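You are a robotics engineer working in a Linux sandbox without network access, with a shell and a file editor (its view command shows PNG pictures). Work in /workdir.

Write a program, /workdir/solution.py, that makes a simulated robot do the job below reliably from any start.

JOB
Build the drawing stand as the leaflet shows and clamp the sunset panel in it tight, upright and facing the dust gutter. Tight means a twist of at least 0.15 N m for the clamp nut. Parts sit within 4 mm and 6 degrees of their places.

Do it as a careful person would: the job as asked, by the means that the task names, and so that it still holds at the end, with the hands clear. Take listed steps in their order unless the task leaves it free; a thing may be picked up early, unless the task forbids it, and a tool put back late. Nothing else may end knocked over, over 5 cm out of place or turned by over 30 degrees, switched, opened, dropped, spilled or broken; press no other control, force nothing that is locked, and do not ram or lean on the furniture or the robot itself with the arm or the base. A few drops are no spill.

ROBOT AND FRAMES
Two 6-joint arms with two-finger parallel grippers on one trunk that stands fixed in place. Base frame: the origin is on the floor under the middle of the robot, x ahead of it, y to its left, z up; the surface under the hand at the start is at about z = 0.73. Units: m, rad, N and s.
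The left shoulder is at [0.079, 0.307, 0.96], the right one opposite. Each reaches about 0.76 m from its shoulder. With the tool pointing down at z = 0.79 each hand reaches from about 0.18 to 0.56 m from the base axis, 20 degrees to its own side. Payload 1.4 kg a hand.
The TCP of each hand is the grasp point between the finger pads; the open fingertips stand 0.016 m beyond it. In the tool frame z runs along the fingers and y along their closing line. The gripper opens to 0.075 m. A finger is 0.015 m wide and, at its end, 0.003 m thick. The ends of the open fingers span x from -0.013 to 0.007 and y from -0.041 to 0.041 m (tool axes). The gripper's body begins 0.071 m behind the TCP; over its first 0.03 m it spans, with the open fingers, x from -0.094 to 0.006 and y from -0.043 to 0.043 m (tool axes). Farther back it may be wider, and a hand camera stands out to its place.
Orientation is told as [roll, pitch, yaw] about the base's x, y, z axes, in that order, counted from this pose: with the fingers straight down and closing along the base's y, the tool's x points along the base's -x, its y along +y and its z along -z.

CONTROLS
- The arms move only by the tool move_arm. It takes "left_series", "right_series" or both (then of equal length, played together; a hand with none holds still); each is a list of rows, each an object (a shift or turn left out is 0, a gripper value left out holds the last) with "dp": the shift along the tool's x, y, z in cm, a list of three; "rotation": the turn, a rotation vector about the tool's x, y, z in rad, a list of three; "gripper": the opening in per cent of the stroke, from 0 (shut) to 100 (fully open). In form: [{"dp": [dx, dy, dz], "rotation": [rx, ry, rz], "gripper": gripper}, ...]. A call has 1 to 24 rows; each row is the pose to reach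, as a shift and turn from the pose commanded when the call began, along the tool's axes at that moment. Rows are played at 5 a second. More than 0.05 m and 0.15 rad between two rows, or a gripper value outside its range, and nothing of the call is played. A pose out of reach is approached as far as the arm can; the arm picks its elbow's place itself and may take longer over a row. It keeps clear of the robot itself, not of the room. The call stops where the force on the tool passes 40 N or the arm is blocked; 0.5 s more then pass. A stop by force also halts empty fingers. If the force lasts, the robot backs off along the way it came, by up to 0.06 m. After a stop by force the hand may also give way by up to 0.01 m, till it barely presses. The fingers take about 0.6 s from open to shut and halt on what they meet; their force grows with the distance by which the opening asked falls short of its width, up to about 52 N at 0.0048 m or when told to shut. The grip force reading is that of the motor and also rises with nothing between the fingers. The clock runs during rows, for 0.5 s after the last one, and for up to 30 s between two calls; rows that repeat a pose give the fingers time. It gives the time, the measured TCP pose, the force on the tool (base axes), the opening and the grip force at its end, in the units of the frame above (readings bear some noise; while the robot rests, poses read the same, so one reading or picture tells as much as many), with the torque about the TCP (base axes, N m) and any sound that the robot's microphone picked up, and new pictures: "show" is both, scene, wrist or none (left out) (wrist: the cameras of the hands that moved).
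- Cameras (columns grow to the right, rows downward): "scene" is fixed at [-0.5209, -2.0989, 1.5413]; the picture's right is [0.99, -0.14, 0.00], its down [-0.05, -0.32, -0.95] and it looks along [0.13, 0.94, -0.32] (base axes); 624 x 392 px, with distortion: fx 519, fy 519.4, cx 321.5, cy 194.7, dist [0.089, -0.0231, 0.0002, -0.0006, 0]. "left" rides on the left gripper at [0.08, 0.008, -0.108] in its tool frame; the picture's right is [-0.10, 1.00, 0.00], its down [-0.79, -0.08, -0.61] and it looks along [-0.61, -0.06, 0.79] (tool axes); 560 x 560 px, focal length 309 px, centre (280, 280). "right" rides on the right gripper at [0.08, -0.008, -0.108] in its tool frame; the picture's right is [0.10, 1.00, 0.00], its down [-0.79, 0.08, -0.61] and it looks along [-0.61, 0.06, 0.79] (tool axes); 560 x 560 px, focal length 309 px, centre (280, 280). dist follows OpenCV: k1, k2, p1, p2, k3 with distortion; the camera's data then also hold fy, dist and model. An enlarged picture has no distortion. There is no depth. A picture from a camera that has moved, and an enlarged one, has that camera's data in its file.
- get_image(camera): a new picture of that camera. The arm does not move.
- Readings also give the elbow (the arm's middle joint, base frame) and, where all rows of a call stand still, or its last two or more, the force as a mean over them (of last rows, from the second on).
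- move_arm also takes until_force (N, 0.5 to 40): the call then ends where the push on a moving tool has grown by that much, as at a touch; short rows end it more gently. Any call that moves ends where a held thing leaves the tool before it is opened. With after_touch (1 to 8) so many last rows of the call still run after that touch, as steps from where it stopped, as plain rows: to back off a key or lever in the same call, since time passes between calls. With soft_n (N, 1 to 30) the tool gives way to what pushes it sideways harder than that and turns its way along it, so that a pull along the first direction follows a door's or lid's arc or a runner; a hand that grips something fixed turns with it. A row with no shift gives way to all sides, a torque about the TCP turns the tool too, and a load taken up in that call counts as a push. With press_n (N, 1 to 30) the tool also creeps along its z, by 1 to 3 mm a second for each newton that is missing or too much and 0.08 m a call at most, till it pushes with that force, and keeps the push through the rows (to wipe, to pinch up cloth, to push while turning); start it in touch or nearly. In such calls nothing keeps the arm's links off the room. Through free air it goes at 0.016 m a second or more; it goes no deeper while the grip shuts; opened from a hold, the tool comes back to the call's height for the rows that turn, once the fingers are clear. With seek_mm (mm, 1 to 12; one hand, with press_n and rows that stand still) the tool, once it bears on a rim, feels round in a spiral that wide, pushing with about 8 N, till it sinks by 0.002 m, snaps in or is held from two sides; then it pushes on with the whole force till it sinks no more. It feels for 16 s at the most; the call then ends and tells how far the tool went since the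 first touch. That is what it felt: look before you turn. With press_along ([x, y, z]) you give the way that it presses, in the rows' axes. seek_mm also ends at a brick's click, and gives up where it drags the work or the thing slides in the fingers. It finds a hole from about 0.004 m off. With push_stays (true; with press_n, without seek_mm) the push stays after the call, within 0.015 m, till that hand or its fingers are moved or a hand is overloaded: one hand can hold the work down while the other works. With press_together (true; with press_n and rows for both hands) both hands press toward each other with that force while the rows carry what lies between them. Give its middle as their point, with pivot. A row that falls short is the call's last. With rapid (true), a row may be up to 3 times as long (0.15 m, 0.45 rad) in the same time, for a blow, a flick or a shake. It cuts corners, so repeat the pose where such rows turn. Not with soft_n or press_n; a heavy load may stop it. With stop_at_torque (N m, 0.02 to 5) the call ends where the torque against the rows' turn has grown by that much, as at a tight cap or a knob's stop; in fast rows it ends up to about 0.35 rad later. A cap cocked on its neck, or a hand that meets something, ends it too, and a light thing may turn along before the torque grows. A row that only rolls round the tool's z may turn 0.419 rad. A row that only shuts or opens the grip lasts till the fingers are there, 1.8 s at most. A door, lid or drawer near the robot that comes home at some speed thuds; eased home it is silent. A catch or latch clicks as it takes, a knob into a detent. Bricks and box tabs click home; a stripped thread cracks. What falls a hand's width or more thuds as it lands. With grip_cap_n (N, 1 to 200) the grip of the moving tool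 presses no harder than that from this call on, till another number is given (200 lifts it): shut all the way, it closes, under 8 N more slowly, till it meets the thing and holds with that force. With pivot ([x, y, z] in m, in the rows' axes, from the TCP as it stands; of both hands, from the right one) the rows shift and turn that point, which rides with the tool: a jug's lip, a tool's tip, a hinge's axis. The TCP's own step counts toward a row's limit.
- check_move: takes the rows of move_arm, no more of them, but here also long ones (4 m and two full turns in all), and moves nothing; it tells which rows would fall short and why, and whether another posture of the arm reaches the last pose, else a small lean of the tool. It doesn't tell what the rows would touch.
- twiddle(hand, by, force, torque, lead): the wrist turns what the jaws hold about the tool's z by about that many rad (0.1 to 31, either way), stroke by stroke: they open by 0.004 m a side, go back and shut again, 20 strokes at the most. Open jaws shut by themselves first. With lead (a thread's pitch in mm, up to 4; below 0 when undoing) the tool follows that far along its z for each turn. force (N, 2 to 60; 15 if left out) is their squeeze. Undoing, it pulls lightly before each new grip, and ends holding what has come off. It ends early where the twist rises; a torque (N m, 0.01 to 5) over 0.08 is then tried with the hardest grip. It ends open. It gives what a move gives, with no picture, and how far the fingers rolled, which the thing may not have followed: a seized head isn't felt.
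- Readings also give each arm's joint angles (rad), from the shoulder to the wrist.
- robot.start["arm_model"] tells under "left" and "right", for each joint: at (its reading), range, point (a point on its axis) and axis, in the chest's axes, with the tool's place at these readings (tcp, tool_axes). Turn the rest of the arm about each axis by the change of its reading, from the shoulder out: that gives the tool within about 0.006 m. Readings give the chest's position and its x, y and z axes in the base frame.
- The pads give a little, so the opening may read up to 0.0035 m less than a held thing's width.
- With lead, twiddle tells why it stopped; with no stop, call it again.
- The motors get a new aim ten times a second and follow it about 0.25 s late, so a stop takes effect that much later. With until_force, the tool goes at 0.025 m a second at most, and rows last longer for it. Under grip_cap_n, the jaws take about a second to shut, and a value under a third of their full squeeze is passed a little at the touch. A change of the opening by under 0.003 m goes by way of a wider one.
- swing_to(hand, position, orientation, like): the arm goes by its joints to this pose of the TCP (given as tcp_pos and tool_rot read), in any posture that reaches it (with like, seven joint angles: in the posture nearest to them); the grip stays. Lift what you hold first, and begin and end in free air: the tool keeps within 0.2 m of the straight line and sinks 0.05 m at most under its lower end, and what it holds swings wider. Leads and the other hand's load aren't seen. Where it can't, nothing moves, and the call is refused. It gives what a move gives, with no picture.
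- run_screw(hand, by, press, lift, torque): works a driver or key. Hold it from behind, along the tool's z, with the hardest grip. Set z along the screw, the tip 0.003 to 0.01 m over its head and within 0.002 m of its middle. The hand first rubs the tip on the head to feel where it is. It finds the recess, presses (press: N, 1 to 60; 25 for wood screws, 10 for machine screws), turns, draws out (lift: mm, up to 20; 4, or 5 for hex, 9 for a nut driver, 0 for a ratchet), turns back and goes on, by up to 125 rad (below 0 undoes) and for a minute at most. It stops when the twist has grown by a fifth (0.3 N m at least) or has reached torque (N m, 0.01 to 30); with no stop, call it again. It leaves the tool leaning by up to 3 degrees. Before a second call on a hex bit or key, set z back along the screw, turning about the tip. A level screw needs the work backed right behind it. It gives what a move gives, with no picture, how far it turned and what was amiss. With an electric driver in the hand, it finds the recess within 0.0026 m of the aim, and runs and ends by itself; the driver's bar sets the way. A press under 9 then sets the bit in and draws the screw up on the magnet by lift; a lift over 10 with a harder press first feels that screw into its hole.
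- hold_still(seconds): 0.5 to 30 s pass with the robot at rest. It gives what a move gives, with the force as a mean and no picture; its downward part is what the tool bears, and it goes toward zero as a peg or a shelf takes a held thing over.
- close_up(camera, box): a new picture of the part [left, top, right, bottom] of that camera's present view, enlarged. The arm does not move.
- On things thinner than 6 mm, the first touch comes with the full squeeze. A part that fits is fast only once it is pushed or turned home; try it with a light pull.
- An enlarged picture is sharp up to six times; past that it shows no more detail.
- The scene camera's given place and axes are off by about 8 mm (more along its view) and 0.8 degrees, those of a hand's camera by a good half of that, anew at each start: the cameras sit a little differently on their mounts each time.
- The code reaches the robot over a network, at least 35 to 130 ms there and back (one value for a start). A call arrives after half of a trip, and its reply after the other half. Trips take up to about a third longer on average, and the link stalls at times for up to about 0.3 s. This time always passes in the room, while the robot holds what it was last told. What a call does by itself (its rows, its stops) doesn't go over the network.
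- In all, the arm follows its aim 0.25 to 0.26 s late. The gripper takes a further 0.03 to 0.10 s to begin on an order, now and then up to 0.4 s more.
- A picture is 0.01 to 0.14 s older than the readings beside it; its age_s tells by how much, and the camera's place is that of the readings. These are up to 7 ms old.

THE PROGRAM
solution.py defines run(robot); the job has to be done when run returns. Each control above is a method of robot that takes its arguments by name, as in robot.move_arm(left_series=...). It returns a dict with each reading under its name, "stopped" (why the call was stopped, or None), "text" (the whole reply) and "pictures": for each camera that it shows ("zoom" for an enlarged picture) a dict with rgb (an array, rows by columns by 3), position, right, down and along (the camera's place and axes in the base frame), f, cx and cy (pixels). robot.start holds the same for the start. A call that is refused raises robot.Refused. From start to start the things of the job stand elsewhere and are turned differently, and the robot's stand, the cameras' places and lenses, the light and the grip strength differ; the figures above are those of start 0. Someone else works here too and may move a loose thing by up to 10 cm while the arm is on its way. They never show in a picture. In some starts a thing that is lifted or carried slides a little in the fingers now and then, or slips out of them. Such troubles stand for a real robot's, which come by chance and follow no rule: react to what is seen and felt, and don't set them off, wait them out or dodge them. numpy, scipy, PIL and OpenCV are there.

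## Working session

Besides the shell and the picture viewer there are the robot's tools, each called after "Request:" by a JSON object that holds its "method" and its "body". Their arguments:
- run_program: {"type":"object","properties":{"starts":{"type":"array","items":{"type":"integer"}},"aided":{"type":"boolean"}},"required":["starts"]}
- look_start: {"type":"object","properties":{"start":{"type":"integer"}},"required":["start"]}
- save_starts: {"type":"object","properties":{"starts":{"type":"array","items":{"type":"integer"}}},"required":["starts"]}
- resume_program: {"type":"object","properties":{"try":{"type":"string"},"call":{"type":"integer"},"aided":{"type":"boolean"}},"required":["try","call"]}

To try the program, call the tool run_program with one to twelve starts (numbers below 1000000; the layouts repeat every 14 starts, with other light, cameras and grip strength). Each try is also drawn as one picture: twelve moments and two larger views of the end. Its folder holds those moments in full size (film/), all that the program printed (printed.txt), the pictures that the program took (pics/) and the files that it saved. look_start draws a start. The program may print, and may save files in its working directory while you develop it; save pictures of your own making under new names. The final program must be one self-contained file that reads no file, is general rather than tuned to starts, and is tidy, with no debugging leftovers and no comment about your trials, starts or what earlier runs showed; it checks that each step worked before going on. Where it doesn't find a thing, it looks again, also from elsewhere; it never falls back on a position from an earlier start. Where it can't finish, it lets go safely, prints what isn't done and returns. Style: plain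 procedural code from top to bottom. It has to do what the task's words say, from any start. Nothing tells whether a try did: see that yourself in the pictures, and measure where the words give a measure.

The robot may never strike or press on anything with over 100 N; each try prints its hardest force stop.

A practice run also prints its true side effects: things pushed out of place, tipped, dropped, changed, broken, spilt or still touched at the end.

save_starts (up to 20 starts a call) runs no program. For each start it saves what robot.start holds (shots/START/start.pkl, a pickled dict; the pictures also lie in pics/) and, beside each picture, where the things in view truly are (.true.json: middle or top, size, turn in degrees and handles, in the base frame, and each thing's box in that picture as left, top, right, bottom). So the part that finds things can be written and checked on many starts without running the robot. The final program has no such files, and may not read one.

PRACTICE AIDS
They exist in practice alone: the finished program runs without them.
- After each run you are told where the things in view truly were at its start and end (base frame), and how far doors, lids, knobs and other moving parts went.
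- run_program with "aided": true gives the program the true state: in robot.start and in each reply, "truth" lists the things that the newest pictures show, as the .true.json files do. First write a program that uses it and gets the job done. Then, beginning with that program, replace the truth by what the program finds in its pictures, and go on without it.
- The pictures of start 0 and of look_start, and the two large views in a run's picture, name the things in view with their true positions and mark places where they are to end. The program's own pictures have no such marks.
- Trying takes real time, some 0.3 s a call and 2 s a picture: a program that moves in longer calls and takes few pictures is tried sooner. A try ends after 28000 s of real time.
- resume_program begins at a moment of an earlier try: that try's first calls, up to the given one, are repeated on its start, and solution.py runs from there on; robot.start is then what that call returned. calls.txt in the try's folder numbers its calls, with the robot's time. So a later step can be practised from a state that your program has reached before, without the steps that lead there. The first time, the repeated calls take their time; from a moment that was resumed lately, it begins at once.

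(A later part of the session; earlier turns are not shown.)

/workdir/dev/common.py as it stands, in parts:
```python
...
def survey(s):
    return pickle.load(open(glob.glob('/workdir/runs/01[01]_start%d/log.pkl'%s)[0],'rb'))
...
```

```bash
cd /workdir; cat src/p6z_find.py src/p7_grasp.py
```

```text
# ---------------------------------------------------------------- finding things

WORK_AREA = np.array([[0.17, 0.8], [-0.7, 0.62]])
# The range of log(red / blue) and of log(green / blue), over that of the surroundings.
COLOURS = {"gutter": [[-0.8, 0.3], [-0.8, 0.2]], "nut": [[0.3, 5], [0.45, 5]],
           "board": [[-0.5, 0.5], [-0.5, 0.5]], "panel": [[-5, 5], [-5, 5]]}
WOOD = [[0.3, 2.5], [0.1, 1.3]]


def rested(w, thing, poses):
    """Poses on the table, raised where they lie on the drawing board and tilted where they lie across its edge."""
    board = w.things["board"]
    if board.pose is None:
        return poses if thing is board else shift(z=0.008) @ poses
    local = inv(board.pose) @ poses
    outward = np.array([[0, -1, 0], [1, 0, 0], [-1, 0, 0]])
    beyond = corners(thing, local) @ outward.T - [0, 0.37, 0.37]
    side = beyond.mean(1).argmax(1)
    beyond = beyond[np.arange(len(poses)), :, side]
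    near, far, step = beyond.min(1), beyond.max(1), BOARD_Z - TABLE_Z
    angle = np.where((near < 0) & (near + far > 0), np.arctan2(step, far), 0)
    edge = frame(outward[side] * [0.37, 0, 0])
    tilt = twist(np.c_[0 * local[:, :3, 3], angle[:, None] * np.cross([0, 0, 1], outward[side])])
    return board.pose @ shift(z=step * (near < 0)) @ edge @ tilt @ inv(edge) @ local


def plain_edges(form, lying):
    """The edge samples of a shape in a resting pose that can be seen from most sides."""
    eyes = inv(turn(Z, np.arange(8) * PI / 4 + 0.3) @ shift(0.4, 0, 0.5)) @ lying
    hidden = [hidden_by(apply(T, form.edges[:, :3]), T, form.boxes, -0.0001) for T in eyes]
    return form.edges[(np.mean(hidden, 0) < 0.3) & (form.edges[:, 6] == 0)]


def pose_distance(thing, A, B):
    """About how far the ends of a thing lie apart in two poses, minding that it may be symmetric."""
    lever = np.r_[np.ptp(thing.shape.bounds, axis=1) / 2, 1]
    return np.min([norm((A - B @ same) * lever, axis=(-1, -2)) for same in SYMMETRIES[thing.kind]], 0)


def mark_open_ground(w, view):
    """Note the pixels of a view that show the work area and nothing known yet, and the edge pixels among them."""
    camera, board = camera_pose(view.hand), w.things["board"]
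    blockers = sight_blockers(w, view.hand, board) + ([] if board.pose is None else [(inv(camera) @ board.pose, NEIGHBOURS)])
    grid = np.stack(np.meshgrid(*[np.arange(3.5, view.size, 8)] * 2), -1)
    spots = on_level(view, camera, grid.reshape(-1, 2), BOARD_Z)
    free = in_sight(view, apply(inv(camera), spots), blockers) & (box_distance(spots[:, :2], WORK_AREA[None]) < 0.15)
    view.free = cv2.resize(free.reshape(grid.shape[:2]).astype(np.uint8), (view.size, view.size)) > 0
    view.free_edges = view.edge_pixels[view.free[pixel_of(view, view.edge_pixels[:, 0])]]


def on_level(view, camera, uv, height):
    """Where the rays through picture points come down to this height."""
    rays = np.insert((uv - view.centre) / view.f, 2, 1, -1) @ camera[:3, :3].T
    return camera[:3, 3] + rays * (camera[2, 3] - height) / np.maximum(-rays[..., 2:], 0.01)


def edge_support(view, camera, edges, poses, blur):
    """How well edge samples, at each of these poses in the room, lie on edges that run their way and not across it."""
    uv, normals = edge_normals(view, inv(camera) @ poses, edges[:, :3], edges[:, 3:6])
    pixels, sector = pixel_of(view, uv), sector_of(normals)
    seen = (abs(uv - view.size / 2) < view.size / 2 - 2).all(-1) & view.free[pixels]
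    along, across = (1 / (1 + (view.distance[(k % DIRECTIONS, *pixels)] / (4 * blur)) ** 2) for k in (sector, sector + DIRECTIONS // 2))
    return ((along - 0.35 * across) * seen).sum(-1) / (seen.sum(-1) + 0.25 * len(edges))


def guesses(w, view, thing, lying, count):
    """Likely resting poses of a thing in one view, with their support.

    Edge samples of the thing are laid on edge pixels at random, and the best of these poses are improved.
    """
    camera, edges = camera_pose(view.hand), plain_edges(thing.shape, lying)
    points, along = apply(lying, edges[:, :3]), edges[:, 3:6] @ lying[:3, :3].T
    sample = w.random.choice(np.flatnonzero(abs(along[:, 2]) < 0.3), count)
    heights = points[sample, 2, None, None] + (TABLE_Z if thing.kind == "board" else BOARD_Z - 0.003)
    spots = on_level(view, camera, w.random.choice(view.free_edges, count), heights)
    way = spots[:, 1] - spots[:, 0]
    yaw = np.arctan2(way[:, 1], way[:, 0]) - np.arctan2(along[sample, 1], along[sample, 0]) + PI * w.random.integers(2, size=count)
    places = shift(*spots[:, 0, :2].T, TABLE_Z) @ turn(Z, yaw) @ shift(*-points[sample, :2].T)
    places = places[((places[:, :2, 3] > WORK_AREA[:, 0]) & (places[:, :2, 3] < WORK_AREA[:, 1])).all(1)]
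    size = norm(np.ptp(thing.shape.bounds, axis=1))
    for blur, keep, samples in ((4, 30, 36), (3, 14, 50), (2, 6, 70), (1.5, 3, 100)):
        if len(places) == 0:
            return []
        poses = rested(w, thing, places @ lying)
        support = edge_support(view, camera, w.random.permutation(edges)[:samples], poses, blur)
        ranked, best = np.argsort(-support)[:400], []
        while len(ranked) and len(best) < keep:
            best.append(ranked[0])
            ranked = ranked[pose_distance(thing, poses[ranked], poses[ranked[0]]) > 0.012]
        x, y, swing = w.random.normal(size=(3, 40, len(best))) * np.linspace(0, 1.5 * blur * MM, 40)[:, None]
        places = (places[best] @ shift(x, y) @ turn(Z, 2 * swing / size)).reshape(-1, 4, 4)
    return list(zip(support[best], poses[best]))


def colour_fits(w, view, thing):
    """Whether the middle of the thing has the right colour in a view."""
    inside = thing.shape.bounds.mean(1) + w.random.uniform(-0.36, 0.36, (80, 3)) * np.ptp(thing.shape.bounds, axis=1)
    points = apply(as_seen(w, view.hand, thing)[0], inside)
    points = points[in_sight(view, points, sight_blockers(w, view.hand, thing))]
    if len(points) < 8:
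        return False
    colours = tints(view.picture["rgb"][pixel_of(view, project(view, points))]) - view.tint
    low, high = np.transpose(COLOURS.get(thing.kind, WOOD))
    return ((colours > low) & (colours < high)).all(1).mean() > 0.45


def evidence(w, thing, views):
    """Follow a guess through the views, the first being the one that it came from. Tells how well they bear it out."""
    total, coloured = 0, []
    for view in views:
        recall(w, view.postures)
        fit = fit_thing(w, view, thing)
        if fit and fit.count >= 25:
            total += (fit.merit - 0.42) * min(fit.count / len(thing.shape.edges), 0.5) * 2
            if fit.share > 0.55 and fit.support > 0.25 and fit.surprise < 30:
                learn(w, fit.G, fit.change, fit.information)
                coloured.append(colour_fits(w, view, thing))
        if total <= 0 or not coloured:
            return 0
    return total * min(2 * np.mean(coloured), 1)


def find(w, thing, views, lyings=None, doubt=0.008, count=3000):
    """Search the views for a thing that rests on the table or the board. Tells whether it was found."""
    thing.pose, thing.carrier, found, tried = None, None, [], []
    before, postures = snapshot(w), [hand.joints for hand in w.hands]
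    for view in views:
        recall(w, view.postures)
        mark_open_ground(w, view)
        for lying in (lyings or [RESTING.get(thing.kind, np.eye(4))]) * (len(view.free_edges) > 0):
            found += [(*guess, view) for guess in guesses(w, view, thing, lying, count)]
    tilt = 0.001 if thing.kind in ("board", "block") else 0.06
    for support, T, view in sorted(found, key=lambda guess: -guess[0]):
        if len(tried) < 8 and sum(pose_distance(thing, T, other[2]) < 0.015 for other in tried) < 1:
            roll_back(w, before)
            assume(w, thing, None, T, [doubt, doubt, 0.05 * tilt + 0.0003, tilt, tilt, 0.06])
            weight = evidence(w, thing, sorted(views, key=lambda v: (v is not view, v.hand is not view.hand)))
            tried.append((weight, snapshot(w), T, support, place_of(thing)))
    weight, state, *_ = max(tried, key=lambda trial: trial[0], default=(0, before))
    roll_back(w, state if weight > 0.3 else before)
    recall(w, postures)
    w.tried = tried
    return thing.pose is not None


# ---------------------------------------------------------------- taking things and putting them down

def grips_at(point, closing, width, depths, cost=0.0):
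    """Tool poses in a thing's frame that pinch it at a point (mm), closing along a level direction, from all round."""
    about, depth, flip = (v.ravel() for v in np.meshgrid(np.radians(np.arange(0, 360, 5)), depths, (0, PI)))
    tools = frame(np.array(point) * MM) @ turn(Z, closing + flip) @ turn(Y, about) @ DOWN @ shift(z=(depth - 16) * MM)
    return [SimpleNamespace(tool=T, width=width * MM, cost=cost + 0.06 * (max(depths) - d)) for T, d in zip(tools, depth)]


def grip_table(grips, upright=0.6):
    """Grips as arrays. `upright` is the cost of a radian between the fingers and the thing's own downward direction."""
    tools = np.array([g.tool for g in grips])
    return SimpleNamespace(tools=tools, widths=np.array([g.width for g in grips]),
                           costs=np.array([g.cost for g in grips]) + upright * np.arccos(np.clip(-tools[:, 2, 2], -1, 1)))


GRIPS = {
    "post": grip_table([g for s in (-1, 1) for g in grips_at((0, 0, 85 * s), PI / 2, 18, (6, 7), 0.6)
                        + [g for z in (64, 45, 25) for g in grips_at((0, 0, z * s), PI / 2, 26, (5, 7), z / 200)]], 0),
    "ledge": grip_table([g for x in (0, -15, 15, -30, 30, -44, 44) for g in grips_at((x, 0, 16), 0, 36, (5, 10), abs(x) / 100)]),
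    "gutter": grip_table([g for x in (0, -25, 25, -55, 55) for g in grips_at((x, 0, 14), 0, 34, (4, 7), abs(x) / 60)]),
    "rail": grip_table([g for x in (0, -20, 20, -40, 40) for g in grips_at((x, 0, 14), 0, 22, (5, 10), abs(x) / 60)]
                       + [g for a in range(6) for g in grips_at((0, 0, 38), a * PI / 6, 6, (5, 10), 3)]),
    "panel": grip_table([g for x in (-80, 80) for z in (55, 70, 85, 100) for g in grips_at((x, 0, z), 0, 6, (5, 8))], 0),
    "clamp": grip_table([g for y in (0, -12, 12) for g in grips_at((0, y, 17), PI / 2, 50, (6, 10), abs(y) / 40)]
                        + [g for x in (0, -12, 12) for g in grips_at((x, 0, 15), 0, 53, (6, 10), abs(x) / 40)]),
    "nut": grip_table([g for a in range(12) for g in grips_at((0, 0, 9), a * PI / 12, 28, (4, 6))]),
}
# The hand may come at a light thing askew (about the vertical, and leaning sideways): it turns as the fingers shut.
SKEWS = np.array(list(itertools.product((0, -0.15, 0.15, -0.3, 0.3, -0.45, 0.45), (0, -0.15, 0.15, -0.3, 0.3))))
PANEL_SKEWS = np.array([(s * swivel, 0) for swivel in np.arange(0, 0.66, 0.05) for s in (-1, 1)])
LET_GO = {"gutter": 0.007, "panel": 0.0}
IN_HAND = [0.002, 0.001, 0.002, 0.02, 0.04, 0.02]
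NUDGED = [0.002, 0.002, 0.0002, 0.002, 0.002, 0.015]
JUST_PUT = [0.003, 0.003, 0.001, 0.01, 0.01, 0.03]


def backed_off(tools, distance):
    """The same tool poses, drawn back between straight up and along the fingers."""
    way = [0, 0, 1] - tools[..., :3, 2] - tools[..., 2:3, 1] * tools[..., :3, 1]
    return frame(distance * way / norm(way, axis=-1, keepdims=True).clip(0.1)) @ tools


def reach_cost(hand, *stages):
    """The cost of nearing a joint's limit, for tool poses given stage by stage; infinite where out of reach."""
    room = np.min([joints_for(hand, tools)[1] for tools in stages], 0)
    return np.where(room > 0.02, 6 * np.maximum(0.15 - room, 0), np.inf)


def touch_cost(w, hand, costs, openings, without, *stages):
    """Add to finite costs that of coming near anything with the open hand; infinite where it would touch."""
    costs, around = costs.copy(), solids(w, without)
    fingers = len(finger_balls(0))
    for tools, opening in itertools.product(stages, np.unique(openings)):
        chosen = np.isfinite(costs) & (openings == opening)
        if chosen.any():
            balls = arm_balls(hand, joints_for(hand, tools[chosen])[0], min(opening, STROKE))
            arm_gap, finger_gap = gap_to(balls[:, :-fingers], around), gap_to(balls[:, -fingers:], around)
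            costs[chosen] += np.where(np.minimum(arm_gap, finger_gap) > 0.0012, (130 * np.maximum(0.012 - arm_gap, 0)) ** 2, np.inf)
    return costs


def ways_to_take(w, hand, thing, T, chosen, skews):
    """For each chosen grip on a thing at T: the least cost of taking it so, the tool pose, and the opening."""
    grips = GRIPS[thing.kind]
    square = T @ grips.tools[chosen]
    ways = SimpleNamespace(costs=np.full(len(square), np.inf), tools=square.copy(), openings=np.zeros(len(square)))
    for swivel, lean in skews:
        if 4 * abs(swivel) + 6 * abs(lean) > ways.costs.min(initial=np.inf) + 0.7:
            continue
        tips = frame((square @ shift(z=0.01))[:, :3, 3])
        tools = shift(z=0.02 * abs(lean)) @ tips @ turn(Z, swivel) @ inv(tips) @ square
        tools = tools @ shift(z=0.01) @ turn(X, lean) @ shift(z=-0.01)
        reach = grips.costs[chosen] + 4 * abs(swivel) + 6 * abs(lean) + reach_cost(hand, tools, backed_off(tools, 0.05))
        for play_room, extra in ((0.024, 0), (0.012, 0.5)):
            openings = grips.widths[chosen] * (1 + swivel ** 2) + play_room + 0.02 * abs(swivel)
            costs = np.where((reach + extra < ways.costs) & (tools[:, 2, 2] < 0), reach + extra, np.inf)
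            costs = touch_cost(w, hand, costs, openings, (), tools, backed_off(tools, 0.02), backed_off(tools, 0.05))
            better = costs < ways.costs
            ways.costs[better], ways.tools[better], ways.openings[better] = costs[better], tools[better], openings[better]
    return ways


def cost_to_put(w, hand, thing, T, chosen, height):
    """The cost, for each chosen grip, of lowering a thing to T from this height and letting go.

    It is better if the hand's own camera has the thing's foot in view, and not from straight above.
    """
    grips = GRIPS[thing.kind]
    tools = T @ grips.tools[chosen]
    stages = tools, shift(z=height) @ tools, backed_off(tools, 0.03)
    cameras = tools @ hand.mount
    sight = [*T[:2, 3], corners(thing, T)[:, 2].min()] - cameras[:, :3, 3]
    sight /= norm(sight, axis=1)[:, None]
    blind = ((sight * cameras[:, :3, 2]).sum(1) < 0.79) | (sight[:, 2] < -0.95)
    openings = grips.widths[chosen] + LET_GO.get(thing.kind, 0.012)
    return touch_cost(w, hand, reach_cost(hand, *stages) + 0.4 * blind, openings, [thing.name], *stages)


def outline_gap(thing, poses, T, bounds):
    """How far, seen from above, a thing at each of these poses stays from a box at T."""
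    ours = corners(thing, poses)[..., :2]
    theirs = apply(T, np.array(list(itertools.product(*bounds))))[:, :2]
    axes = np.concatenate([poses[:, :2, :3], np.broadcast_to(T[:2, :3], (len(poses), 2, 3))], 2) + 1e-9
    axes = axes / norm(axes, axis=1, keepdims=True)
    a, b = ours @ axes, theirs @ axes
    return np.maximum(a.min(1) - b.max(1), b.min(1) - a.max(1)).max(1)


def free_room(w, thing, poses):
    """How far, seen from above, a thing at each of these poses stays from all other things."""
    around = [(place_of(t), t.shape.bounds) for t in known(w) if t is not thing and t.kind != "board"]
    around += [(place_of(w.things["board"]), box) for box in NEIGHBOURS]
    return np.min([outline_gap(thing, poses, *other) for other in around], 0)


def resting_places(w, thing):
    """Poses in which a thing can lie flat on the table or on the board, clear of the others and of the building site."""
    board, base = w.things["board"], w.things["base"]
    x, y, yaw = (v.ravel() for v in np.meshgrid(np.arange(0.25, 0.54, 0.035), np.arange(-0.54, 0.5, 0.045), np.arange(12) * PI / 6))
    poses = shift(x, y, TABLE_Z) @ turn(Z, yaw) @ RESTING.get(thing.kind, np.eye(4))
    on_board = apply(inv(place_of(board)), corners(thing, poses))
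    on_board = ((abs(on_board[..., 0]) < 0.36) & (on_board[..., 1] > 0.01)).all(1)
    poses[on_board, 2, 3] += BOARD_Z - TABLE_Z
    flat = on_board | (outline_gap(thing, poses, place_of(board), board.shape.bounds) > 0.012)
    room = np.minimum(free_room(w, thing, poses), outline_gap(thing, poses, building_site(w), base.shape.bounds) - 0.01)
    return poses[flat & (room > 0.025)]


def best_move(takes, put_costs, chosen, goal):
    """The cheapest pairing of taking and putting, given both for each hand."""
    moves = []
    for (hand, ways), costs, indices in zip(takes, put_costs, chosen):
        if len(indices):
            k = np.argmin(ways.costs[indices] + costs)
            grip = indices[k]
            moves.append(SimpleNamespace(hand=hand, grip=grip, tool=ways.tools[grip], opening=ways.openings[grip],
                                         cost=ways.costs[grip] + costs[k], goal=goal))
    return min(moves, key=lambda move: move.cost, default=SimpleNamespace(cost=np.inf))


def plan_move(w, thing, goal=None, height=0.03, allowed=True):
    """How to bring a thing to a goal with one of the allowed grips: at once (`final`) or by way of a resting place.

    Without a goal, the thing is only put out of the way.
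    """
    grips = GRIPS[thing.kind]
    skews = PANEL_SKEWS if thing.kind == "panel" else SKEWS
    takes = [(hand, ways_to_take(w, hand, thing, place_of(thing), slice(None), skews)) for hand in w.hands]
    takeable = [np.flatnonzero(np.isfinite(ways.costs)) for _, ways in takes]
    best, final_costs = SimpleNamespace(cost=np.inf), np.full((2, len(grips.costs)), np.inf)
    fitting = np.flatnonzero(np.broadcast_to(allowed, grips.costs.shape))
    for symmetry in [] if goal is None else SYMMETRIES[thing.kind]:
        costs = [cost_to_put(w, hand, thing, goal @ symmetry, fitting, height) for hand in w.hands]
        final_costs[:, fitting] = np.minimum(final_costs[:, fitting], costs)
        best = min(best, best_move(takes, costs, [fitting] * 2, goal @ symmetry), key=lambda move: move.cost)
    best.final = True
    if best.cost < (np.inf if thing.kind == "panel" else 2.5):
        return best
    if thing.kind == "panel":
        raise Failed("no hand can bring the panel from where it is to the stand")
    places = resting_places(w, thing)
    takeable = [indices[np.argsort(ways.costs[indices])[:40]] for indices, (_, ways) in zip(takeable, takes)]
    onward = [np.argsort(costs + grips.costs)[:min(30, np.isfinite(costs).sum())] for costs in final_costs]

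    def rough(choices, costs):
        by_hand = [reach_cost(hand, places[:, None] @ grips.tools[k[::3]]) + c[k[::3]]
                   for hand, k, c in zip(w.hands, choices, costs)]
        return np.concatenate(by_hand, 1).min(1, initial=20)

    distance = norm(places[:, :2, 3] - (place_of(thing) if goal is None else goal)[:2, 3], axis=1)
    guess = distance + 2 * rough(takeable, [ways.costs for _, ways in takes]) + rough(onward, final_costs + grips.costs)
    for k in np.argsort(guess + w.random.random(len(guess)) * 0.3)[:25]:
        costs = [cost_to_put(w, hand, thing, places[k], indices, 0.04) for hand, indices in zip(w.hands, takeable)]
        move = best_move(takes, costs, takeable, places[k])
        later = [ways_to_take(w, hand, thing, places[k], indices, SKEWS[:1]).costs + costs[indices]
                 for hand, indices, costs in zip(w.hands, onward, final_costs)]
        move.cost, move.final = move.cost + 1.5 + distance[k] + np.concatenate(later).min(initial=20), False
        best = min(best, move, key=lambda m: m.cost)
    if not np.isfinite(best.cost):
        raise Failed(f"no hand can take the {thing.name} where it lies")
    return best


def drawn_into_reach(hand, T, grip):
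    """The posture that grips the panel squarely once its side edge has been drawn round as little as is needed."""
    hinge = frame((T @ shift(-grip[0, 3]))[:3, 3])
    tools = hinge @ turn(Z, 0.6 * PANEL_SKEWS[:, 0]) @ inv(hinge) @ T @ grip
    costs = reach_cost(hand, tools, backed_off(tools, 0.05)) + 15 * abs(PANEL_SKEWS[:, 0])
    if not np.isfinite(costs.min()):
        raise Failed("the panel is too far away")
    return postures_for(hand, tools[costs.argmin()])


def take(w, thing, move):
    """Close a hand on a thing as planned, looking on the way, and lift it."""
    hand, grips = move.hand, GRIPS[thing.kind]
    aim = inv(place_of(thing)) @ move.tool
    park(w, other_hand(w, hand))
    travel(w, hand, postures_for(hand, backed_off(move.tool, 0.05)), STROKE)
    for distance in (0.02, 0):
        add_doubt(w, thing, NUDGED)
        if not look(w, hand, thing):
            raise Failed(f"the {thing.name} is not where it was")
        glide(w, hand, backed_off(place_of(thing) @ aim, distance), 0.008, distance == 0, move.opening)
    if thing.kind == "panel":
        go_through(w, hand, [drawn_into_reach(hand, place_of(thing), grips.tools[move.grip])], 0.004, True, 0.022)
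    set_grip(w, hand, 0)
    if abs(hand.width - grips.widths[move.grip] + 0.001) > 0.004:
        glide(w, hand, backed_off(tool_pose(hand), 0.04), 0.005, opening=move.opening)
        raise Failed(f"the fingers missed the {thing.name}")
    assume(w, thing, hand, tool_pose(hand) @ inv(grips.tools[move.grip]), IN_HAND, tool_pose(hand))
    glide(w, hand, backed_off(tool_pose(hand), 0.05), 0.01)
    if not look(w, hand, thing):
        loosen(w, thing, 0.5)


def let_go(w, thing, carrier, T, doubt, back=0.04):
    hand = thing.carrier
    assume(w, thing, carrier, T, doubt)
    set_grip(w, hand, hand.width + LET_GO.get(thing.kind, 0.012) + 0.001)
    glide(w, hand, backed_off(tool_pose(hand), back), 0.01)


def put_down(w, thing, goal):
    hand = thing.carrier
    travel(w, hand, postures_for(hand, shift(z=0.035) @ goal @ inv(thing.pose)))
    look(w, hand, thing)
    glide(w, hand, shift(z=0.001) @ goal @ inv(thing.pose), 0.006)
    let_go(w, thing, None, goal, JUST_PUT)
    look(w, hand, thing)
```

```bash
cd /workdir; cat src/p8_build.py src/p9_fit.py; cat dev/harness.py dev/e1.py dev/common.py dev/t_find.py
```

```text
# ---------------------------------------------------------------- the stand

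def building_site(w):
    """On the table before the drawing board, the gutter's recess towards the robot: there the hands reach every step."""
    board = place_of(w.things["board"])
    edge = board[:3, 3] + board[:3, 0] * (-0.1 - board[1, 3]) / board[1, 0]
    return shift(min(edge[0] - 0.072, 0.325), -0.1, TABLE_Z) @ turn(Z, heading(board))


def peg_grip(base_pose, peg, yaw, tilt):
    """Tool poses that pinch one of the base's pegs (-1 or 1) with the fingertips."""
    spot = base_pose @ shift(0.08 * peg, 0.005, 0.0375)
    return spot @ turn(Z, yaw) @ turn(Y, -tilt) @ DOWN @ shift(-0.001 - 0.003 * tilt, 0, -0.0105)


def carry_way(A, B):
    """The base's poses as it is lifted at A, carried over the other parts and lowered at B."""
    over = [shift(*T[:2, 3], 0.795) @ turn(Z, heading(T)) for T in (A, B)]
    return np.array([A, over[0], *between(*over, 5), B])


def plan_carry(w, goal):
    """For each hand its peg, its tilt and its yaws along the way, to carry the base to a goal; None if there are none."""
    way = carry_way(place_of(w.things["base"]), goal)
    yaw, roll, tilt = (v.ravel() for v in np.meshgrid(np.arange(18) * PI / 9, (-1.2, -0.6, 0, 0.6, 1.2), (0, 0.3, 0.6)))
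    yaws = yaw + np.array([0, 0, 0.2, 0.4, 0.6, 0.8, 1, 1])[:, None] * roll
    plans = []
    for left_peg in (-1, 1):
        if (way[:, 1, 0] * left_peg).min() < -0.45:
            continue
        options = []
        for hand in w.hands:
            tools = peg_grip(way[:, None], left_peg * hand.side, yaws, tilt)
            costs = reach_cost(hand, *tools) + 0.3 * abs(roll) + 1.5 * tilt
            costs = touch_cost(w, hand, costs, np.full(len(costs), 0.02), ["base"], *tools[[0, 1, 3, 5, 7]])
            best = np.argsort(costs)[:25]
            balls = arm_balls(hand, joints_for(hand, tools[:, best])[0], 0)[..., :-len(finger_balls(0)), :]
            options.append((best, costs[best], balls))
        (lefts, left_costs, left_balls), (rights, right_costs, right_balls) = options
        gap = np.min([gap_between(a[:, None], b) for a, b in zip(left_balls, right_balls)], 0)
        total = left_costs[:, None] + right_costs + np.where(gap > ARMS_GAP, 60 * np.maximum(0.04 - gap, 0), np.inf)
        i, j = np.unravel_index(total.argmin(), total.shape)
        if np.isfinite(total[i, j]):
            plans.append((total[i, j], [(left_peg * hand.side, yaws[:, k], tilt[k]) for hand, k in zip(w.hands, (lefts[i], rights[j]))]))
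    return min(plans, key=lambda plan: plan[0])[1] if plans else None


def move_both(w, poses, pace, opening=None):
    """Take both tools together, in straight pieces, through their lists of poses."""
    poses = [[aimed_pose(hand), *way] for hand, way in zip(w.hands, poses)]
    rows = [[], []]
    for k in range(1, len(poses[0])):
        steps = np.array([untwist(inv(way[k - 1]) @ way[k]) for way in poses])
        count = int(max(norm(steps[:, :3], axis=1).max(), norm(steps[:, 3:], axis=1).max() / 5) / pace) + 1
        for own, hand, way in zip(rows, w.hands, poses):
            own += list(postures_for(hand, between(way[k - 1], way[k], count)))
    return play(w, list(zip(w.hands, rows)), opening)


def carry_base(w, goal, plan):
    base = w.things["base"]

    def grips(way):
        return [peg_grip(way, peg, yaws, tilt) for peg, yaws, tilt in plan]

    for hand in w.hands:
        park(w, hand)
    for hand, tools in zip(w.hands, grips(place_of(base))):
        travel(w, hand, postures_for(hand, shift(z=0.03) @ tools[0]), 0.03)
    add_doubt(w, base, NUDGED)
    if not all([look(w, hand, base) for hand in w.hands]):
        raise Failed("the base is not where it was")
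    ways = grips(carry_way(place_of(base), shift(z=0.001) @ goal))
    move_both(w, [way[:1] for way in ways], 0.006)
    move_both(w, [way[:1] for way in ways], 0.006, 0)
    move_both(w, [way[1:2] for way in ways], 0.008)
    move_both(w, [way[2:-1] for way in ways], 0.015)
    move_both(w, [way[-1:] for way in ways], 0.006)
    move_both(w, [way[-1:] for way in ways], 0.006, 0.03)
    assume(w, base, None, goal, [0.004, 0.004, 0.003, 0.04, 0.04, 0.04])
    move_both(w, [shift(z=0.05) @ way[-1:] for way in ways], 0.015)
    for hand in w.hands:
        look(w, hand)


# ---------------------------------------------------------------- fitting the parts

def joint(parent, seat, entry, corner=(0, 0), tilts=(0, 0), push=0.0):
    """A part's seat on its parent and how far above it the two first meet (mm).

    A part that goes into a sharp-edged hole leads with a corner (mm), tilted about x and y, and is pushed
    into the hole's corner (N) before it is righted.
    """
    return SimpleNamespace(parent=parent, seat=frame(np.array(seat) * MM), entry=entry * MM,
                           corner=np.array(corner) * MM, tilts=np.array(tilts), push=push)


JOINTS = {"post 1": joint("base", (-70, 40, 105), 20, (9, 5), (0.2, 0.12), 2.5),
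          "post 2": joint("base", (70, 40, 105), 20, (9, 5), (0.2, 0.12), 2.5),
          "ledge": joint("base", (0, 12, 30), 14),
          "gutter": joint("base", (0, -35, 25.5), 4.5, (100, 17), (0.12, 0.02), 1.0),
          "rail": joint("base", (0, 40, 180), 20),
          "panel": joint("ledge", (0, 10, 8.5), 15.5, (0, 3), (0.15, 0), 0.6),
          "clamp": joint("rail", (0, -7.6, 10), 25),
          "nut": joint("rail", (0, 0, 32), 15)}
# The way into a hole, row by row: inset from its corner (mm), height over its rim (mm), and the shares of
# the tilt, of the sideways push and of the downward push.
WAY_IN = np.array([np.interp(range(24), [0, 4, 9, 11, 19, 23], column) for column in
                   ([3, 3, 0, 0, 0, 0], [2.5, -2, -2.5, -2.5, -3, -4.5], [1, 1, 1, 1, 0, 0],
                    [0, 0, 0.8, 1, 1, 0], [0, 0.6, 1, 1, 1, 0.8])]).T
SEATED = [0.0004, 0.0004, 0.0002, 0.003, 0.003, 0.006]


def parent_of(w, thing):
    return w.things[JOINTS[thing.name].parent]


def seat_of(w, thing):
    """Where the thing belongs in its parent's frame, turned (if it is symmetric) the way nearest to how it is now."""
    seats = JOINTS[thing.name].seat @ SYMMETRIES[thing.kind]
    return seats[norm(untwist(inv(place_of(thing)) @ place_of(parent_of(w, thing)) @ seats)[:, 3:], axis=1).argmin()]


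def meeting_points(thing, seat):
    """Points, in the thing's frame, where it meets its parent."""
    if thing.kind in ("clamp", "nut"):
        return apply(inv(seat), JOINTS["nut"].seat[:3, 3] + 0.008 * np.array([[1, 0, 0], [-1, 0, 0]]))
    return corners(thing, np.eye(4))[np.argsort(corners(thing, seat)[:, 2])[:4]]


def seat_miss(w, thing, seat):
    """How far these points are from their places, in the parent's axes."""
    points = meeting_points(thing, seat)
    return apply(inv(place_of(parent_of(w, thing))) @ place_of(thing), points) - apply(seat, points)


def above_seat(w, thing, seat, height, front=0.0):
    """The tool pose that holds the thing this high above its seat."""
    return place_of(parent_of(w, thing)) @ shift(0, -front, height) @ seat @ inv(thing.pose)


def mouth(thing):
    """The middle of where the thing first meets its parent, in the parent's frame."""
    fit = JOINTS[thing.name]
    return apply(fit.seat, meeting_points(thing, fit.seat)).mean(0) + [0, 0, fit.entry]


def look_from_both(w, hand, thing):
    """Look at the thing and its parent with the hand that fits it and, enlarged, with the other one."""
    parent = parent_of(w, thing)
    around = apply(place_of(parent), mouth(thing) + 0.06 * np.r_[np.eye(3), -np.eye(3)])
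    return any([look(w, hand, thing, parent), look(w, other_hand(w, hand), thing, parent, zoom_on=np.r_[corners(thing), around])])


def way_in(w, thing, seat, signs):
    """Tool poses, the point that bears (tool frame) and the forces, to enter by the corner with these signs."""
    fit, parent = JOINTS[thing.name], place_of(parent_of(w, thing))
    inset, height, tilt, sideways, downward = WAY_IN.T[..., None]
    toward = signs * (fit.corner > 0)
    pivot = frame(mouth(thing) + [*signs * fit.corner, 0])
    steps = twist(np.c_[-inset * toward * MM, height * MM, tilt * fit.tilts * [-signs[1], signs[0]], 0 * tilt])
    tools = parent @ pivot @ steps @ inv(pivot) @ shift(z=fit.entry) @ seat @ inv(thing.pose)
    forces = np.c_[sideways * fit.push * toward, -downward * max(fit.push, 1.5)] @ parent[:3, :3].T
    return tools, (inv(tools[-1]) @ parent @ pivot)[:3, 3], forces


def corners_to_try(w, thing, seat):
    """The signs of the hole's corners by which the arm can bring the thing in, the easiest first."""
    hand = thing.carrier
    signs = np.array([(1, -1), (-1, -1)] + [(1, 1), (-1, 1)] * (thing.kind == "post"))
    tools = np.array([way_in(w, thing, seat, s)[0][9] for s in signs])
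    costs = reach_cost(hand, tools) + 0.01 * w.random.random(len(signs))
    costs = touch_cost(w, hand, costs, np.full(len(signs), hand.width), [thing.name], tools)
    return signs[np.argsort(costs)[:max(np.isfinite(costs).sum(), 1)]]


def bring_over_seat(w, thing, seat):
    hand, entry, parent = thing.carrier, JOINTS[thing.name].entry, parent_of(w, thing)
    front = 0.04 if thing.kind in ("ledge", "panel") else 0
    travel(w, hand, postures_for(hand, above_seat(w, thing, seat, entry + 0.018, front)))
    loosen(w, thing, 0.3)
    look(w, hand, thing)
    glide(w, hand, above_seat(w, thing, seat, entry + 0.01), 0.008, True)
    go_to_see(w, other_hand(w, hand), apply(place_of(parent), mouth(thing))[0], [thing, parent])
    look_from_both(w, hand, thing)


def relax(w, hand):
    """Let the tool stay where its load holds it."""
    hand.aim = read_pose(w.reading, hand.name)
    play(w, [(hand, list(aimed_joints(hand) + 0.6 * SHAKE))])


def enter_seat(w, thing, seat):
    hand, entry = thing.carrier, JOINTS[thing.name].entry
    for _, signs in zip(range(6), itertools.cycle(corners_to_try(w, thing, seat))):
        for _ in range(3):
            points = apply(thing.pose, meeting_points(thing, seat))
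            settle(w, hand, way_in(w, thing, seat, signs)[0][0], points, 0.0008)
            look_from_both(w, hand, thing)
            tools, point, forces = way_in(w, thing, seat, signs)
            say('miss', (apply(tool_pose(hand), points) - apply(tools[0], points)).ravel() * 1e3)
            if abs(apply(tool_pose(hand), points) - apply(tools[0], points)).max() < 0.0013:
                break
        press_through(w, hand, bearing(hand, tools, point, forces))
        say('lowered', signs, seat_miss(w, thing, seat).ravel() * 1e3)
        if seat_miss(w, thing, seat)[:, 2].mean() < entry - 0.003:
            return
        loosen(w, thing, 0.15)
        add_doubt(w, w.things["base"], NUDGED)
        look_from_both(w, hand, thing)
        say('stuck', seat_miss(w, thing, seat).ravel() * 1e3)
        if seat_miss(w, thing, seat)[:, 2].max() < entry - 0.0025:
            return
        press_through(w, hand, postures_for(hand, shift(z=np.linspace(0, 0.01, 5)) @ aimed_pose(hand)))
    raise Failed(f"the {thing.name} does not enter its seat")


def lower_home(w, thing, seat):
    """Slide an entered part down until it stops."""
    hand, parent = thing.carrier, place_of(parent_of(w, thing))
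    relax(w, hand)
    depth = max(seat_miss(w, thing, seat)[:, 2].mean(), 0) + 0.001
    tools = frame(-np.linspace(0, depth, int(depth / 0.0025) + 3)[:, None] * parent[:3, 2]) @ tool_pose(hand)
    point = apply(thing.pose, meeting_points(thing, seat)).mean(0)
    press_through(w, hand, bearing(hand, tools, point, np.array([0, 0, -1.5])))
    say('home', seat_miss(w, thing, seat).ravel() * 1e3)


def fit_part(w, thing, seat):
    hand, parent = thing.carrier, parent_of(w, thing)
    bring_over_seat(w, thing, seat)
    enter_seat(w, thing, seat)
    lower_home(w, thing, seat)
    let_go(w, thing, parent, place_of(parent) @ seat, 4 * np.array(SEATED))
    add_doubt(w, w.things["base"], NUDGED)
    look_from_both(w, hand, thing)
    say('released', seat_miss(w, thing, seat).ravel() * 1e3)
    assume(w, thing, parent, place_of(parent) @ JOINTS[thing.name].seat, SEATED)



# ======== DEV HARNESS
import pickle,time,os,traceback,sys
from PIL import Image
cv2.setNumThreads(1)
np.set_printoptions(precision=1,suppress=True,linewidth=200)
DEV=SimpleNamespace(n=0,log=None,truth={},t0=time.time(),w=None)
def say(*a):
    if DEV.log is None: DEV.log=open('dev.txt','w')
    print('%d'%DEV.n,*a,file=DEV.log,flush=True)
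class Proxy:
    def __init__(s,robot): s.r=robot;s.start=robot.start;s.Refused=robot.Refused
    def __getattr__(s,name):
        def call(**k):
            DEV.n+=1
            r=getattr(s.r,name)(**k)
            for t in r.get('truth') or []: DEV.truth[t['name']]=t
            if name in('move_arm','twiddle','hold_still'):
                hs=[h for h in('left','right') if h+'_series' in k or k.get('hand')==h]
                extra=[l for l in r['text'].split('\n') if not l.startswith(('left_','right_','chest','time_s','left joints','right joints'))]
                say(' mv',*['%s%d p%s F%s M%s w%.1f g%.0f'%(h[0],len(k.get(h+'_series',[])),np.array(r[h+'_tcp_pos'])*1e3,np.array(r[h+'_force']),r[h+'_moment'],r[h+'_grip_width']*1e3,r[h+'_gripper_force']) for h in hs],{a:b for a,b in k.items() if 'series' not in a} or '',r['stopped'] or '',' | '.join(extra)[:300])
            return r
        return call
def overlay(w,view,z=2):
    im=cv2.resize(view.picture['rgb'],None,fx=z,fy=z,interpolation=cv2.INTER_CUBIC)
    for t in known(w):
        T=as_seen(w,view.hand,t)[0];P,A=visible_edges(view,t.shape,T,sight_blockers(w,view.hand,t))
        for a in project(view,apply(T,P)): cv2.circle(im,tuple((((a+.5)*z-.5)*16).astype(int)),16,(0,0,255) if t.carrier is None else (0,255,0),-1,cv2.LINE_AA,4)
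    return im
def dump(w):
    return pickle.dumps({k:v for k,v in vars(w).items() if k not in('robot','reading')})
_follow=follow_things
def follow_things(w,view,*a,**k):
    before=dump(w)
    fits=_follow(w,view,*a,**k)
    say('LOOK',view.hand.name[0],'f%.0f'%view.f,*['%s%s %d,%d/%.0f/%d'%('' if f.good else '!',n.replace(' ',''),100*f.share,100*f.support,f.surprise,f.count) for n,f in fits.items()])
    os.makedirs('ov',exist_ok=True)
    pickle.dump((before,dump(w),view.hand.name,{**{k:v for k,v in view.picture.items() if k!='rgb'},'sum':view.picture['rgb'][::40,::40].sum()}),open('ov/%03d.pkl'%DEV.n,'wb'))
    return fits
def checkpoint(w,tag):
    pickle.dump((dump(w),w.robot.start,DEV.n),open('ck_%s.pkl'%tag.replace(' ',''),'wb'));say('CHECKPOINT',tag,'real %.0fs'%(time.time()-DEV.t0))
def restore(robot,path):
    d,start,DEV.n=pickle.load(open(path,'rb'));w=SimpleNamespace(**pickle.loads(d));w.reading=robot.start;w.robot=Proxy(robot);w.robot.start=start
    for t in w.things.values(): t.shape=SHAPES[t.name]
    return w
def true_pose(t):
    n=t['name'];c=np.array(t['centre']);yaw=np.radians(t['yaw'])
    if n=='stand post': return frame(c)@turn(Z,yaw)@turn(X,PI/2)
    T=frame(c)@turn(Z,yaw)@shift(z=-t['size'][2]/2)
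    if n=='drawing board': T=T@shift(y=-.245);T[2,3]=.73
    return T
NAMES={'stand base':'base','head rail':'rail','grooved ledge':'ledge','dust gutter':'gutter','sunset panel':'panel','panel clamp':'clamp','clamp nut':'nut','slotted block':'block','drawing board':'board'}
def truth_poses(truth):
    out={};k=1
    for t in truth:
        if t['name']=='stand post': out['post %d'%k]=true_pose(t);k+=1
        elif t['name'] in NAMES: out[NAMES[t['name']]]=true_pose(t)
    P=out['panel'].copy()
    P[2,3]=.739;out.setdefault('block',P@shift(y=-.002));P=P.copy();P[2,3]=.73;out.setdefault('board',P@shift(-.2,.023-.245))
    return out
def aided_start(robot):
    w=new_world(Proxy(robot))
    for n,T in truth_poses(robot.start['truth']).items():
        assume(w,w.things[n],None,T,[.003,.003,.0003,.001,.001,.02] if n in('board','block') else [.003,.003,.003,.07,.07,.02])
    for hand in w.hands: park(w,hand)
    for hand in w.hands:
        for a in SURVEY:
            travel(w,hand,mirrored(hand,a));v=take_view(w,hand)
            if a[0]==SURVEY[0,0]: follow_fingers(w,v)
            follow_things(w,v)
    return w
def off(w,t): return untwist(inv(place_of(parent_of(w,t))@seat_of(w,t))@place_of(t))*1e3
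def run(robot):
    try: experiment(robot)
    except Exception: say(traceback.format_exc());print(traceback.format_exc()[-600:])
def restore_ov(robot,run,n):
    _,start,_=pickle.load(open(sorted(__import__('glob').glob('../%s/ck_*.pkl'%run))[0],'rb'));DEV.n=n
    w=SimpleNamespace(**pickle.loads(pickle.load(open('../%s/ov/%03d.pkl'%(run,n),'rb'))[1]));w.reading=robot.start;w.robot=Proxy(robot);w.robot.start=start
    for t in w.things.values(): t.shape=SHAPES[t.name]
    return w
def torques(w,hand):
    F=chain(hand.shoulder,hand.joints);p=F[6][:3,3];f=np.array(w.reading[hand.name+'_force']);m=np.array(w.reading[hand.name+'_moment'])
    return np.array([T[:3,a]@(m+np.cross(p-T[:3,3],f)) for T,a in zip(F,JOINT_AXES)])
def start_no(): return int(__import__('re').search(r'start(\d+)',os.getcwd()).group(1))
def do(w,n,took=False,fit=True):
    t=w.things[n];par=parent_of(w,t);g=GRIPS[t.kind]
    for k in range(0 if took else 3):
        m=plan_move(w,t,place_of(par)@JOINTS[n].seat,JOINTS[n].entry+.018,allowed=(g.tools[:,2,2]<-.999) if n=='nut' else (g.widths>.01)|(n=='panel'));w.seat=inv(place_of(par))@m.goal
        take(w,t,m)
        say('in hand',untwist(t.pose@g.tools[m.grip])*1e3,untwist(g.tools[m.grip]@DOWN)*1e3,m.cost,m.final)
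        if m.final: break
        put_down(w,t,m.goal)
    checkpoint(w,'took'+n)
    if fit: fit_part(w,t,w.seat);checkpoint(w,n)
def experiment(robot):
    w=aided_start(robot);checkpoint(w,'survey')
    site=building_site(w);carry_base(w,site,plan_carry(w,site));checkpoint(w,'base')
    for n in ['post 1','post 2','ledge','gutter','rail','panel','clamp']: do(w,n)
import glob,pickle,sys,time,json,copy
import numpy as np
np.set_printoptions(precision=2,suppress=True,linewidth=170)
for f in sorted(glob.glob('/workdir/src/[pq][0-9]*.py')): exec(compile(open(f).read(),f,'exec'))
from mont import mont
def true_pose(t):
    n=t['name'];c=np.array(t['centre']);yaw=np.radians(t['yaw'])
    if n=='stand post': return frame(c)@turn(Z,yaw)@turn(X,PI/2)
    T=frame(c)@turn(Z,yaw)@shift(z=-t['size'][2]/2)
    if n=='drawing board': T=T@shift(y=-.245);T[2,3]=.73
    return T
NAMES={'stand base':'base','head rail':'rail','grooved ledge':'ledge','dust gutter':'gutter','sunset panel':'panel','panel clamp':'clamp','clamp nut':'nut','slotted block':'block','drawing board':'board'}
def truth_poses(truth):
    out={};k=1
    for t in truth:
        if t['name']=='stand post': out['post %d'%k]=true_pose(t);k+=1
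        elif t['name'] in NAMES: out[NAMES[t['name']]]=true_pose(t)
    P=out['panel'].copy()
    P[2,3]=.739;out.setdefault('block',P@shift(y=-.002));P=P.copy();P[2,3]=.73;out.setdefault('board',P@shift(-.2,.023-.245))
    return out
def survey(s):
    return pickle.load(open(glob.glob('/workdir/runs/01[01]_start%d/log.pkl'%s)[0],'rb'))
def overlay(w,view,z=2,things=None,box=None):
    im=cv2.resize(view.picture['rgb'],None,fx=z,fy=z,interpolation=cv2.INTER_CUBIC)
    for t in things or known(w):
        T=as_seen(w,view.hand,t)[0];P,A=visible_edges(view,t.shape,T,sight_blockers(w,view.hand,t))
        for a in project(view,apply(T,P)): cv2.circle(im,tuple((((a+.5)*z-.5)*16).astype(int)),14,(0,0,255),-1,cv2.LINE_AA,4)
    if box is not None: im=im[max(0,box[1]*z):box[3]*z,max(0,box[0]*z):box[2]*z]
    return im
def ck(run,tag):
    d,start,n=pickle.load(open(glob.glob('/workdir/runs/%s*'%run)[0]+'/ck_%s.pkl'%tag,'rb'));w=SimpleNamespace(**pickle.loads(d));w.robot=SimpleNamespace(start=start)
    for t in w.things.values(): t.shape=SHAPES[t.name]
    return w
def world(s):
    w=pickle.load(open('/workdir/tmp/w%d.pkl'%s,'rb'))
    for t in w.things.values(): t.shape=SHAPES[t.name]
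    w.robot=SimpleNamespace(start={'pictures':{k:dict(f=309,cx=280,cy=280,rgb=np.zeros((560,560,3))) for k in('left','right')}})
    return w
def built(w,upto):
    T=w.things;T['base'].pose=building_site(w)
    for n in JOINTS:
        if n==upto: break
        T[n].carrier=parent_of(w,T[n]);T[n].pose=JOINTS[n].seat
    return w
from common import *
cv2.setNumThreads(1)
def views_of(s):
    start,log=survey(s);w=new_world(SimpleNamespace(start=start));V=[]
    for h,r,p in log:
        hand=w.hands[h=='right']
        for k in w.hands: note_joints(w,k,solve_chain(k.shoulder,read_pose(r,k.name) if k is not hand else picture_pose(p)@inv(hand.given_mount))[0])
        V.append(new_view(w,hand,p))
        if sum(v.hand is hand for v in V)==1: follow_fingers(w,V[-1])
    return w,V
def err(w0,t,T):
    return min(pose_distance(t,T,place_of(u)) for u in w0.things.values() if u.kind==t.kind)*1e3
if __name__=='__main__':
  for s in map(int,sys.argv[1:]):
    w,V=views_of(s);w0=world(s);print('start',s)
    for n in ['base','board','panel','block','ledge','gutter','rail','post 1','post 2','clamp','nut']:
        t0=time.time();t=w.things[n];ok=find(w,t,V,doubt=.04 if n=='base' else .008)
        print('  %-6s'%n,'%4.0f'%err(w0,t,t.pose) if ok else 'NONE','%.1fs'%(time.time()-t0),*['(%.2f %.1f %.0f>%.0f)'%(x[3],x[0],err(w0,t,x[2]),err(w0,t,x[4])) for x in w.tried],flush=True)
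```

```bash
cd /workdir; cat dev/ed.py dev/mont.py dev/ov.py dev/lg.py dev/crop.py; cat > dev/t_sv2.py <<'E'
from common import *
s=int(sys.argv[1]);start,log=survey(s)
ims=[cv2.resize(p['rgb'],(400,400),interpolation=cv2.INTER_AREA) for h,r,p in log]
from PIL import Image
Image.fromarray(np.vstack([np.hstack(ims[k:k+4]) for k in range(0,12,4)])).save('/workdir/tmp/a.png');print(len(log))
E
cd dev; python t_sv2.py 2
```

```text
def sub(path,*pairs):
    path='/workdir/'+(path if '/' in path else __import__('glob').glob('src/'+path+'*',root_dir='/workdir')[0]);s=open(path).read()
    for a,b in zip(pairs[::2],pairs[1::2]):
        assert s.count(a)==1,(s.count(a),a);s=s.replace(a,b)
    open(path,'w').write(s)
def fn(path,name,new):
    import re
    path='/workdir/'+(path if '/' in path else __import__('glob').glob('src/'+path+'*',root_dir='/workdir')[0]);s=open(path).read()
    m=re.search(r'^def %s\(.*?(?=\n\n\n|\Z)'%name,s,re.S|re.M);assert m,name
    open(path,'w').write(s[:m.start()]+new.strip('\n')+s[m.end()+(0 if new.strip() else 3):])
import numpy as np,cv2
from PIL import Image
def mont(ims,cols,name,size=None):
    if size: ims=[cv2.resize(i,(size,int(size*i.shape[0]/i.shape[1])),interpolation=cv2.INTER_AREA) for i in ims]
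    h=max(i.shape[0] for i in ims);w=max(i.shape[1] for i in ims)
    rows=-(-len(ims)//cols);o=np.zeros((rows*h,cols*w,3),np.uint8)
    for k,i in enumerate(ims): o[k//cols*h:k//cols*h+i.shape[0],k%cols*w:k%cols*w+i.shape[1]]=i
    Image.fromarray(o).save(name)
# ov.py RUN n1 n2 ... [-c cols] [-s size] [-raw]: overlays of pictures
from common import *
from PIL import Image
exec(open('/workdir/dev/harness.py').read().split('def overlay')[1].split('def dump')[0].join(['def overlay','']))
def load(run,n,after=True):
    d=glob.glob('/workdir/runs/%s*'%run)[0]
    b,a,h,p=pickle.load(open(d+'/ov/%03d.pkl'%n,'rb'));w=SimpleNamespace(**pickle.loads(a if after else b))
    for t in w.things.values(): t.shape=SHAPES[t.name]
    w.robot=SimpleNamespace(start={'pictures':{k:dict(f=309,cx=280,cy=280,rgb=np.zeros((560,560,3))) for k in('left','right')}})
    fs=[f for f in glob.glob(d+'/pics/*.json') if np.allclose(json.load(open(f)).get('position',0),p['position'],atol=2e-4) and abs(json.load(open(f))['f']-p['f'])<.2]
    p['rgb']=np.array(Image.open([f for f in sorted(fs) if np.array(Image.open(f.replace('.json','.png')).convert('RGB'))[::40,::40].sum()==p.get('sum')][0].replace('.json','.png')).convert('RGB'))
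    return w,new_view(w,w.hands[h=='right'],p)
if __name__=='__main__':
    a=sys.argv[2:];o={'-c':2,'-s':800}
    raw='-raw' in a
    if raw:a.remove('-raw')
    for k in o:
        if k in a: i=a.index(k);o[k]=int(a[i+1]);del a[i:i+2]
    ims=[]
    for n in a:
        w,v=load(sys.argv[1],int(n));im=cv2.resize(v.picture['rgb'],None,fx=2,fy=2,interpolation=cv2.INTER_CUBIC) if raw else overlay(w,v)
        cv2.putText(im,n,(10,40),0,1.3,(255,0,0),3);ims.append(im)
    mont(ims,o['-c'],'/workdir/tmp/a.png',o['-s'])
# lg.py RUN from to [names...]: compact log
import sys,glob,re
d=glob.glob('/workdir/runs/%s*'%sys.argv[1]);d=[x for x in d if x.endswith(sys.argv[1])] or d;a,b=int(sys.argv[2]),int(sys.argv[3]);names=sys.argv[4:]
mv='-m' in names
for l in open(d[0]+'/dev.txt'):
    m=re.match(r'(\d+) ',l)
    if m: n=int(m.group(1))
    if not a<=n<=b: continue
    if ' mv ' in l and not mv and not re.search('heard|stop|touch',l): continue
    if ' LOOK ' in l and 'all' not in names:
        p=l.split();l=' '.join(p[:4]+[x+' '+y for x,y in zip(p[4::2],p[5::2]) if x.strip('!') in names])+'\n'
    print(re.sub(r' +',' ',l).replace('[ ','[')[:260].rstrip())
# crop.py RUN thing margin_mm n... : enlarged overlays round a thing
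from ov import *
run,name,mg=sys.argv[1:4];ims=[];raw='-raw' in sys.argv
for n in [a for a in sys.argv[4:] if a.isdigit()]:
    w,v=load(run,int(n));t=w.things[name.replace('post','post ')];c=corners(t);c=np.concatenate([c+d for d in np.r_[np.eye(3),-np.eye(3)]*float(mg)*MM])
    uv=project(v,apply(inv(camera_pose(v.hand)),c));side=min(np.ptp(uv,axis=0).max(),560);o=(uv.min(0)+uv.max(0)-side)/2;z=520/side
    im=cv2.warpAffine(v.picture['rgb'],np.array([[z,0,-o[0]*z],[0,z,-o[1]*z]]),(520,520),flags=cv2.INTER_CUBIC)
    for u in [] if raw else known(w):
        T=as_seen(w,v.hand,u)[0];P,A=visible_edges(v,u.shape,T,sight_blockers(w,v.hand,u))
        for a in project(v,apply(T,P)): cv2.circle(im,tuple(((a-o)*z*16).astype(int)),18,(0,255,0) if u is t else (0,0,255),-1,cv2.LINE_AA,4)
    cv2.putText(im,n,(10,30),0,1,(255,0,0),2);ims.append(im)
mont(ims,3 if len(ims)!=4 and len(ims)>2 else 2,'/workdir/tmp/a.png',520)
12
```

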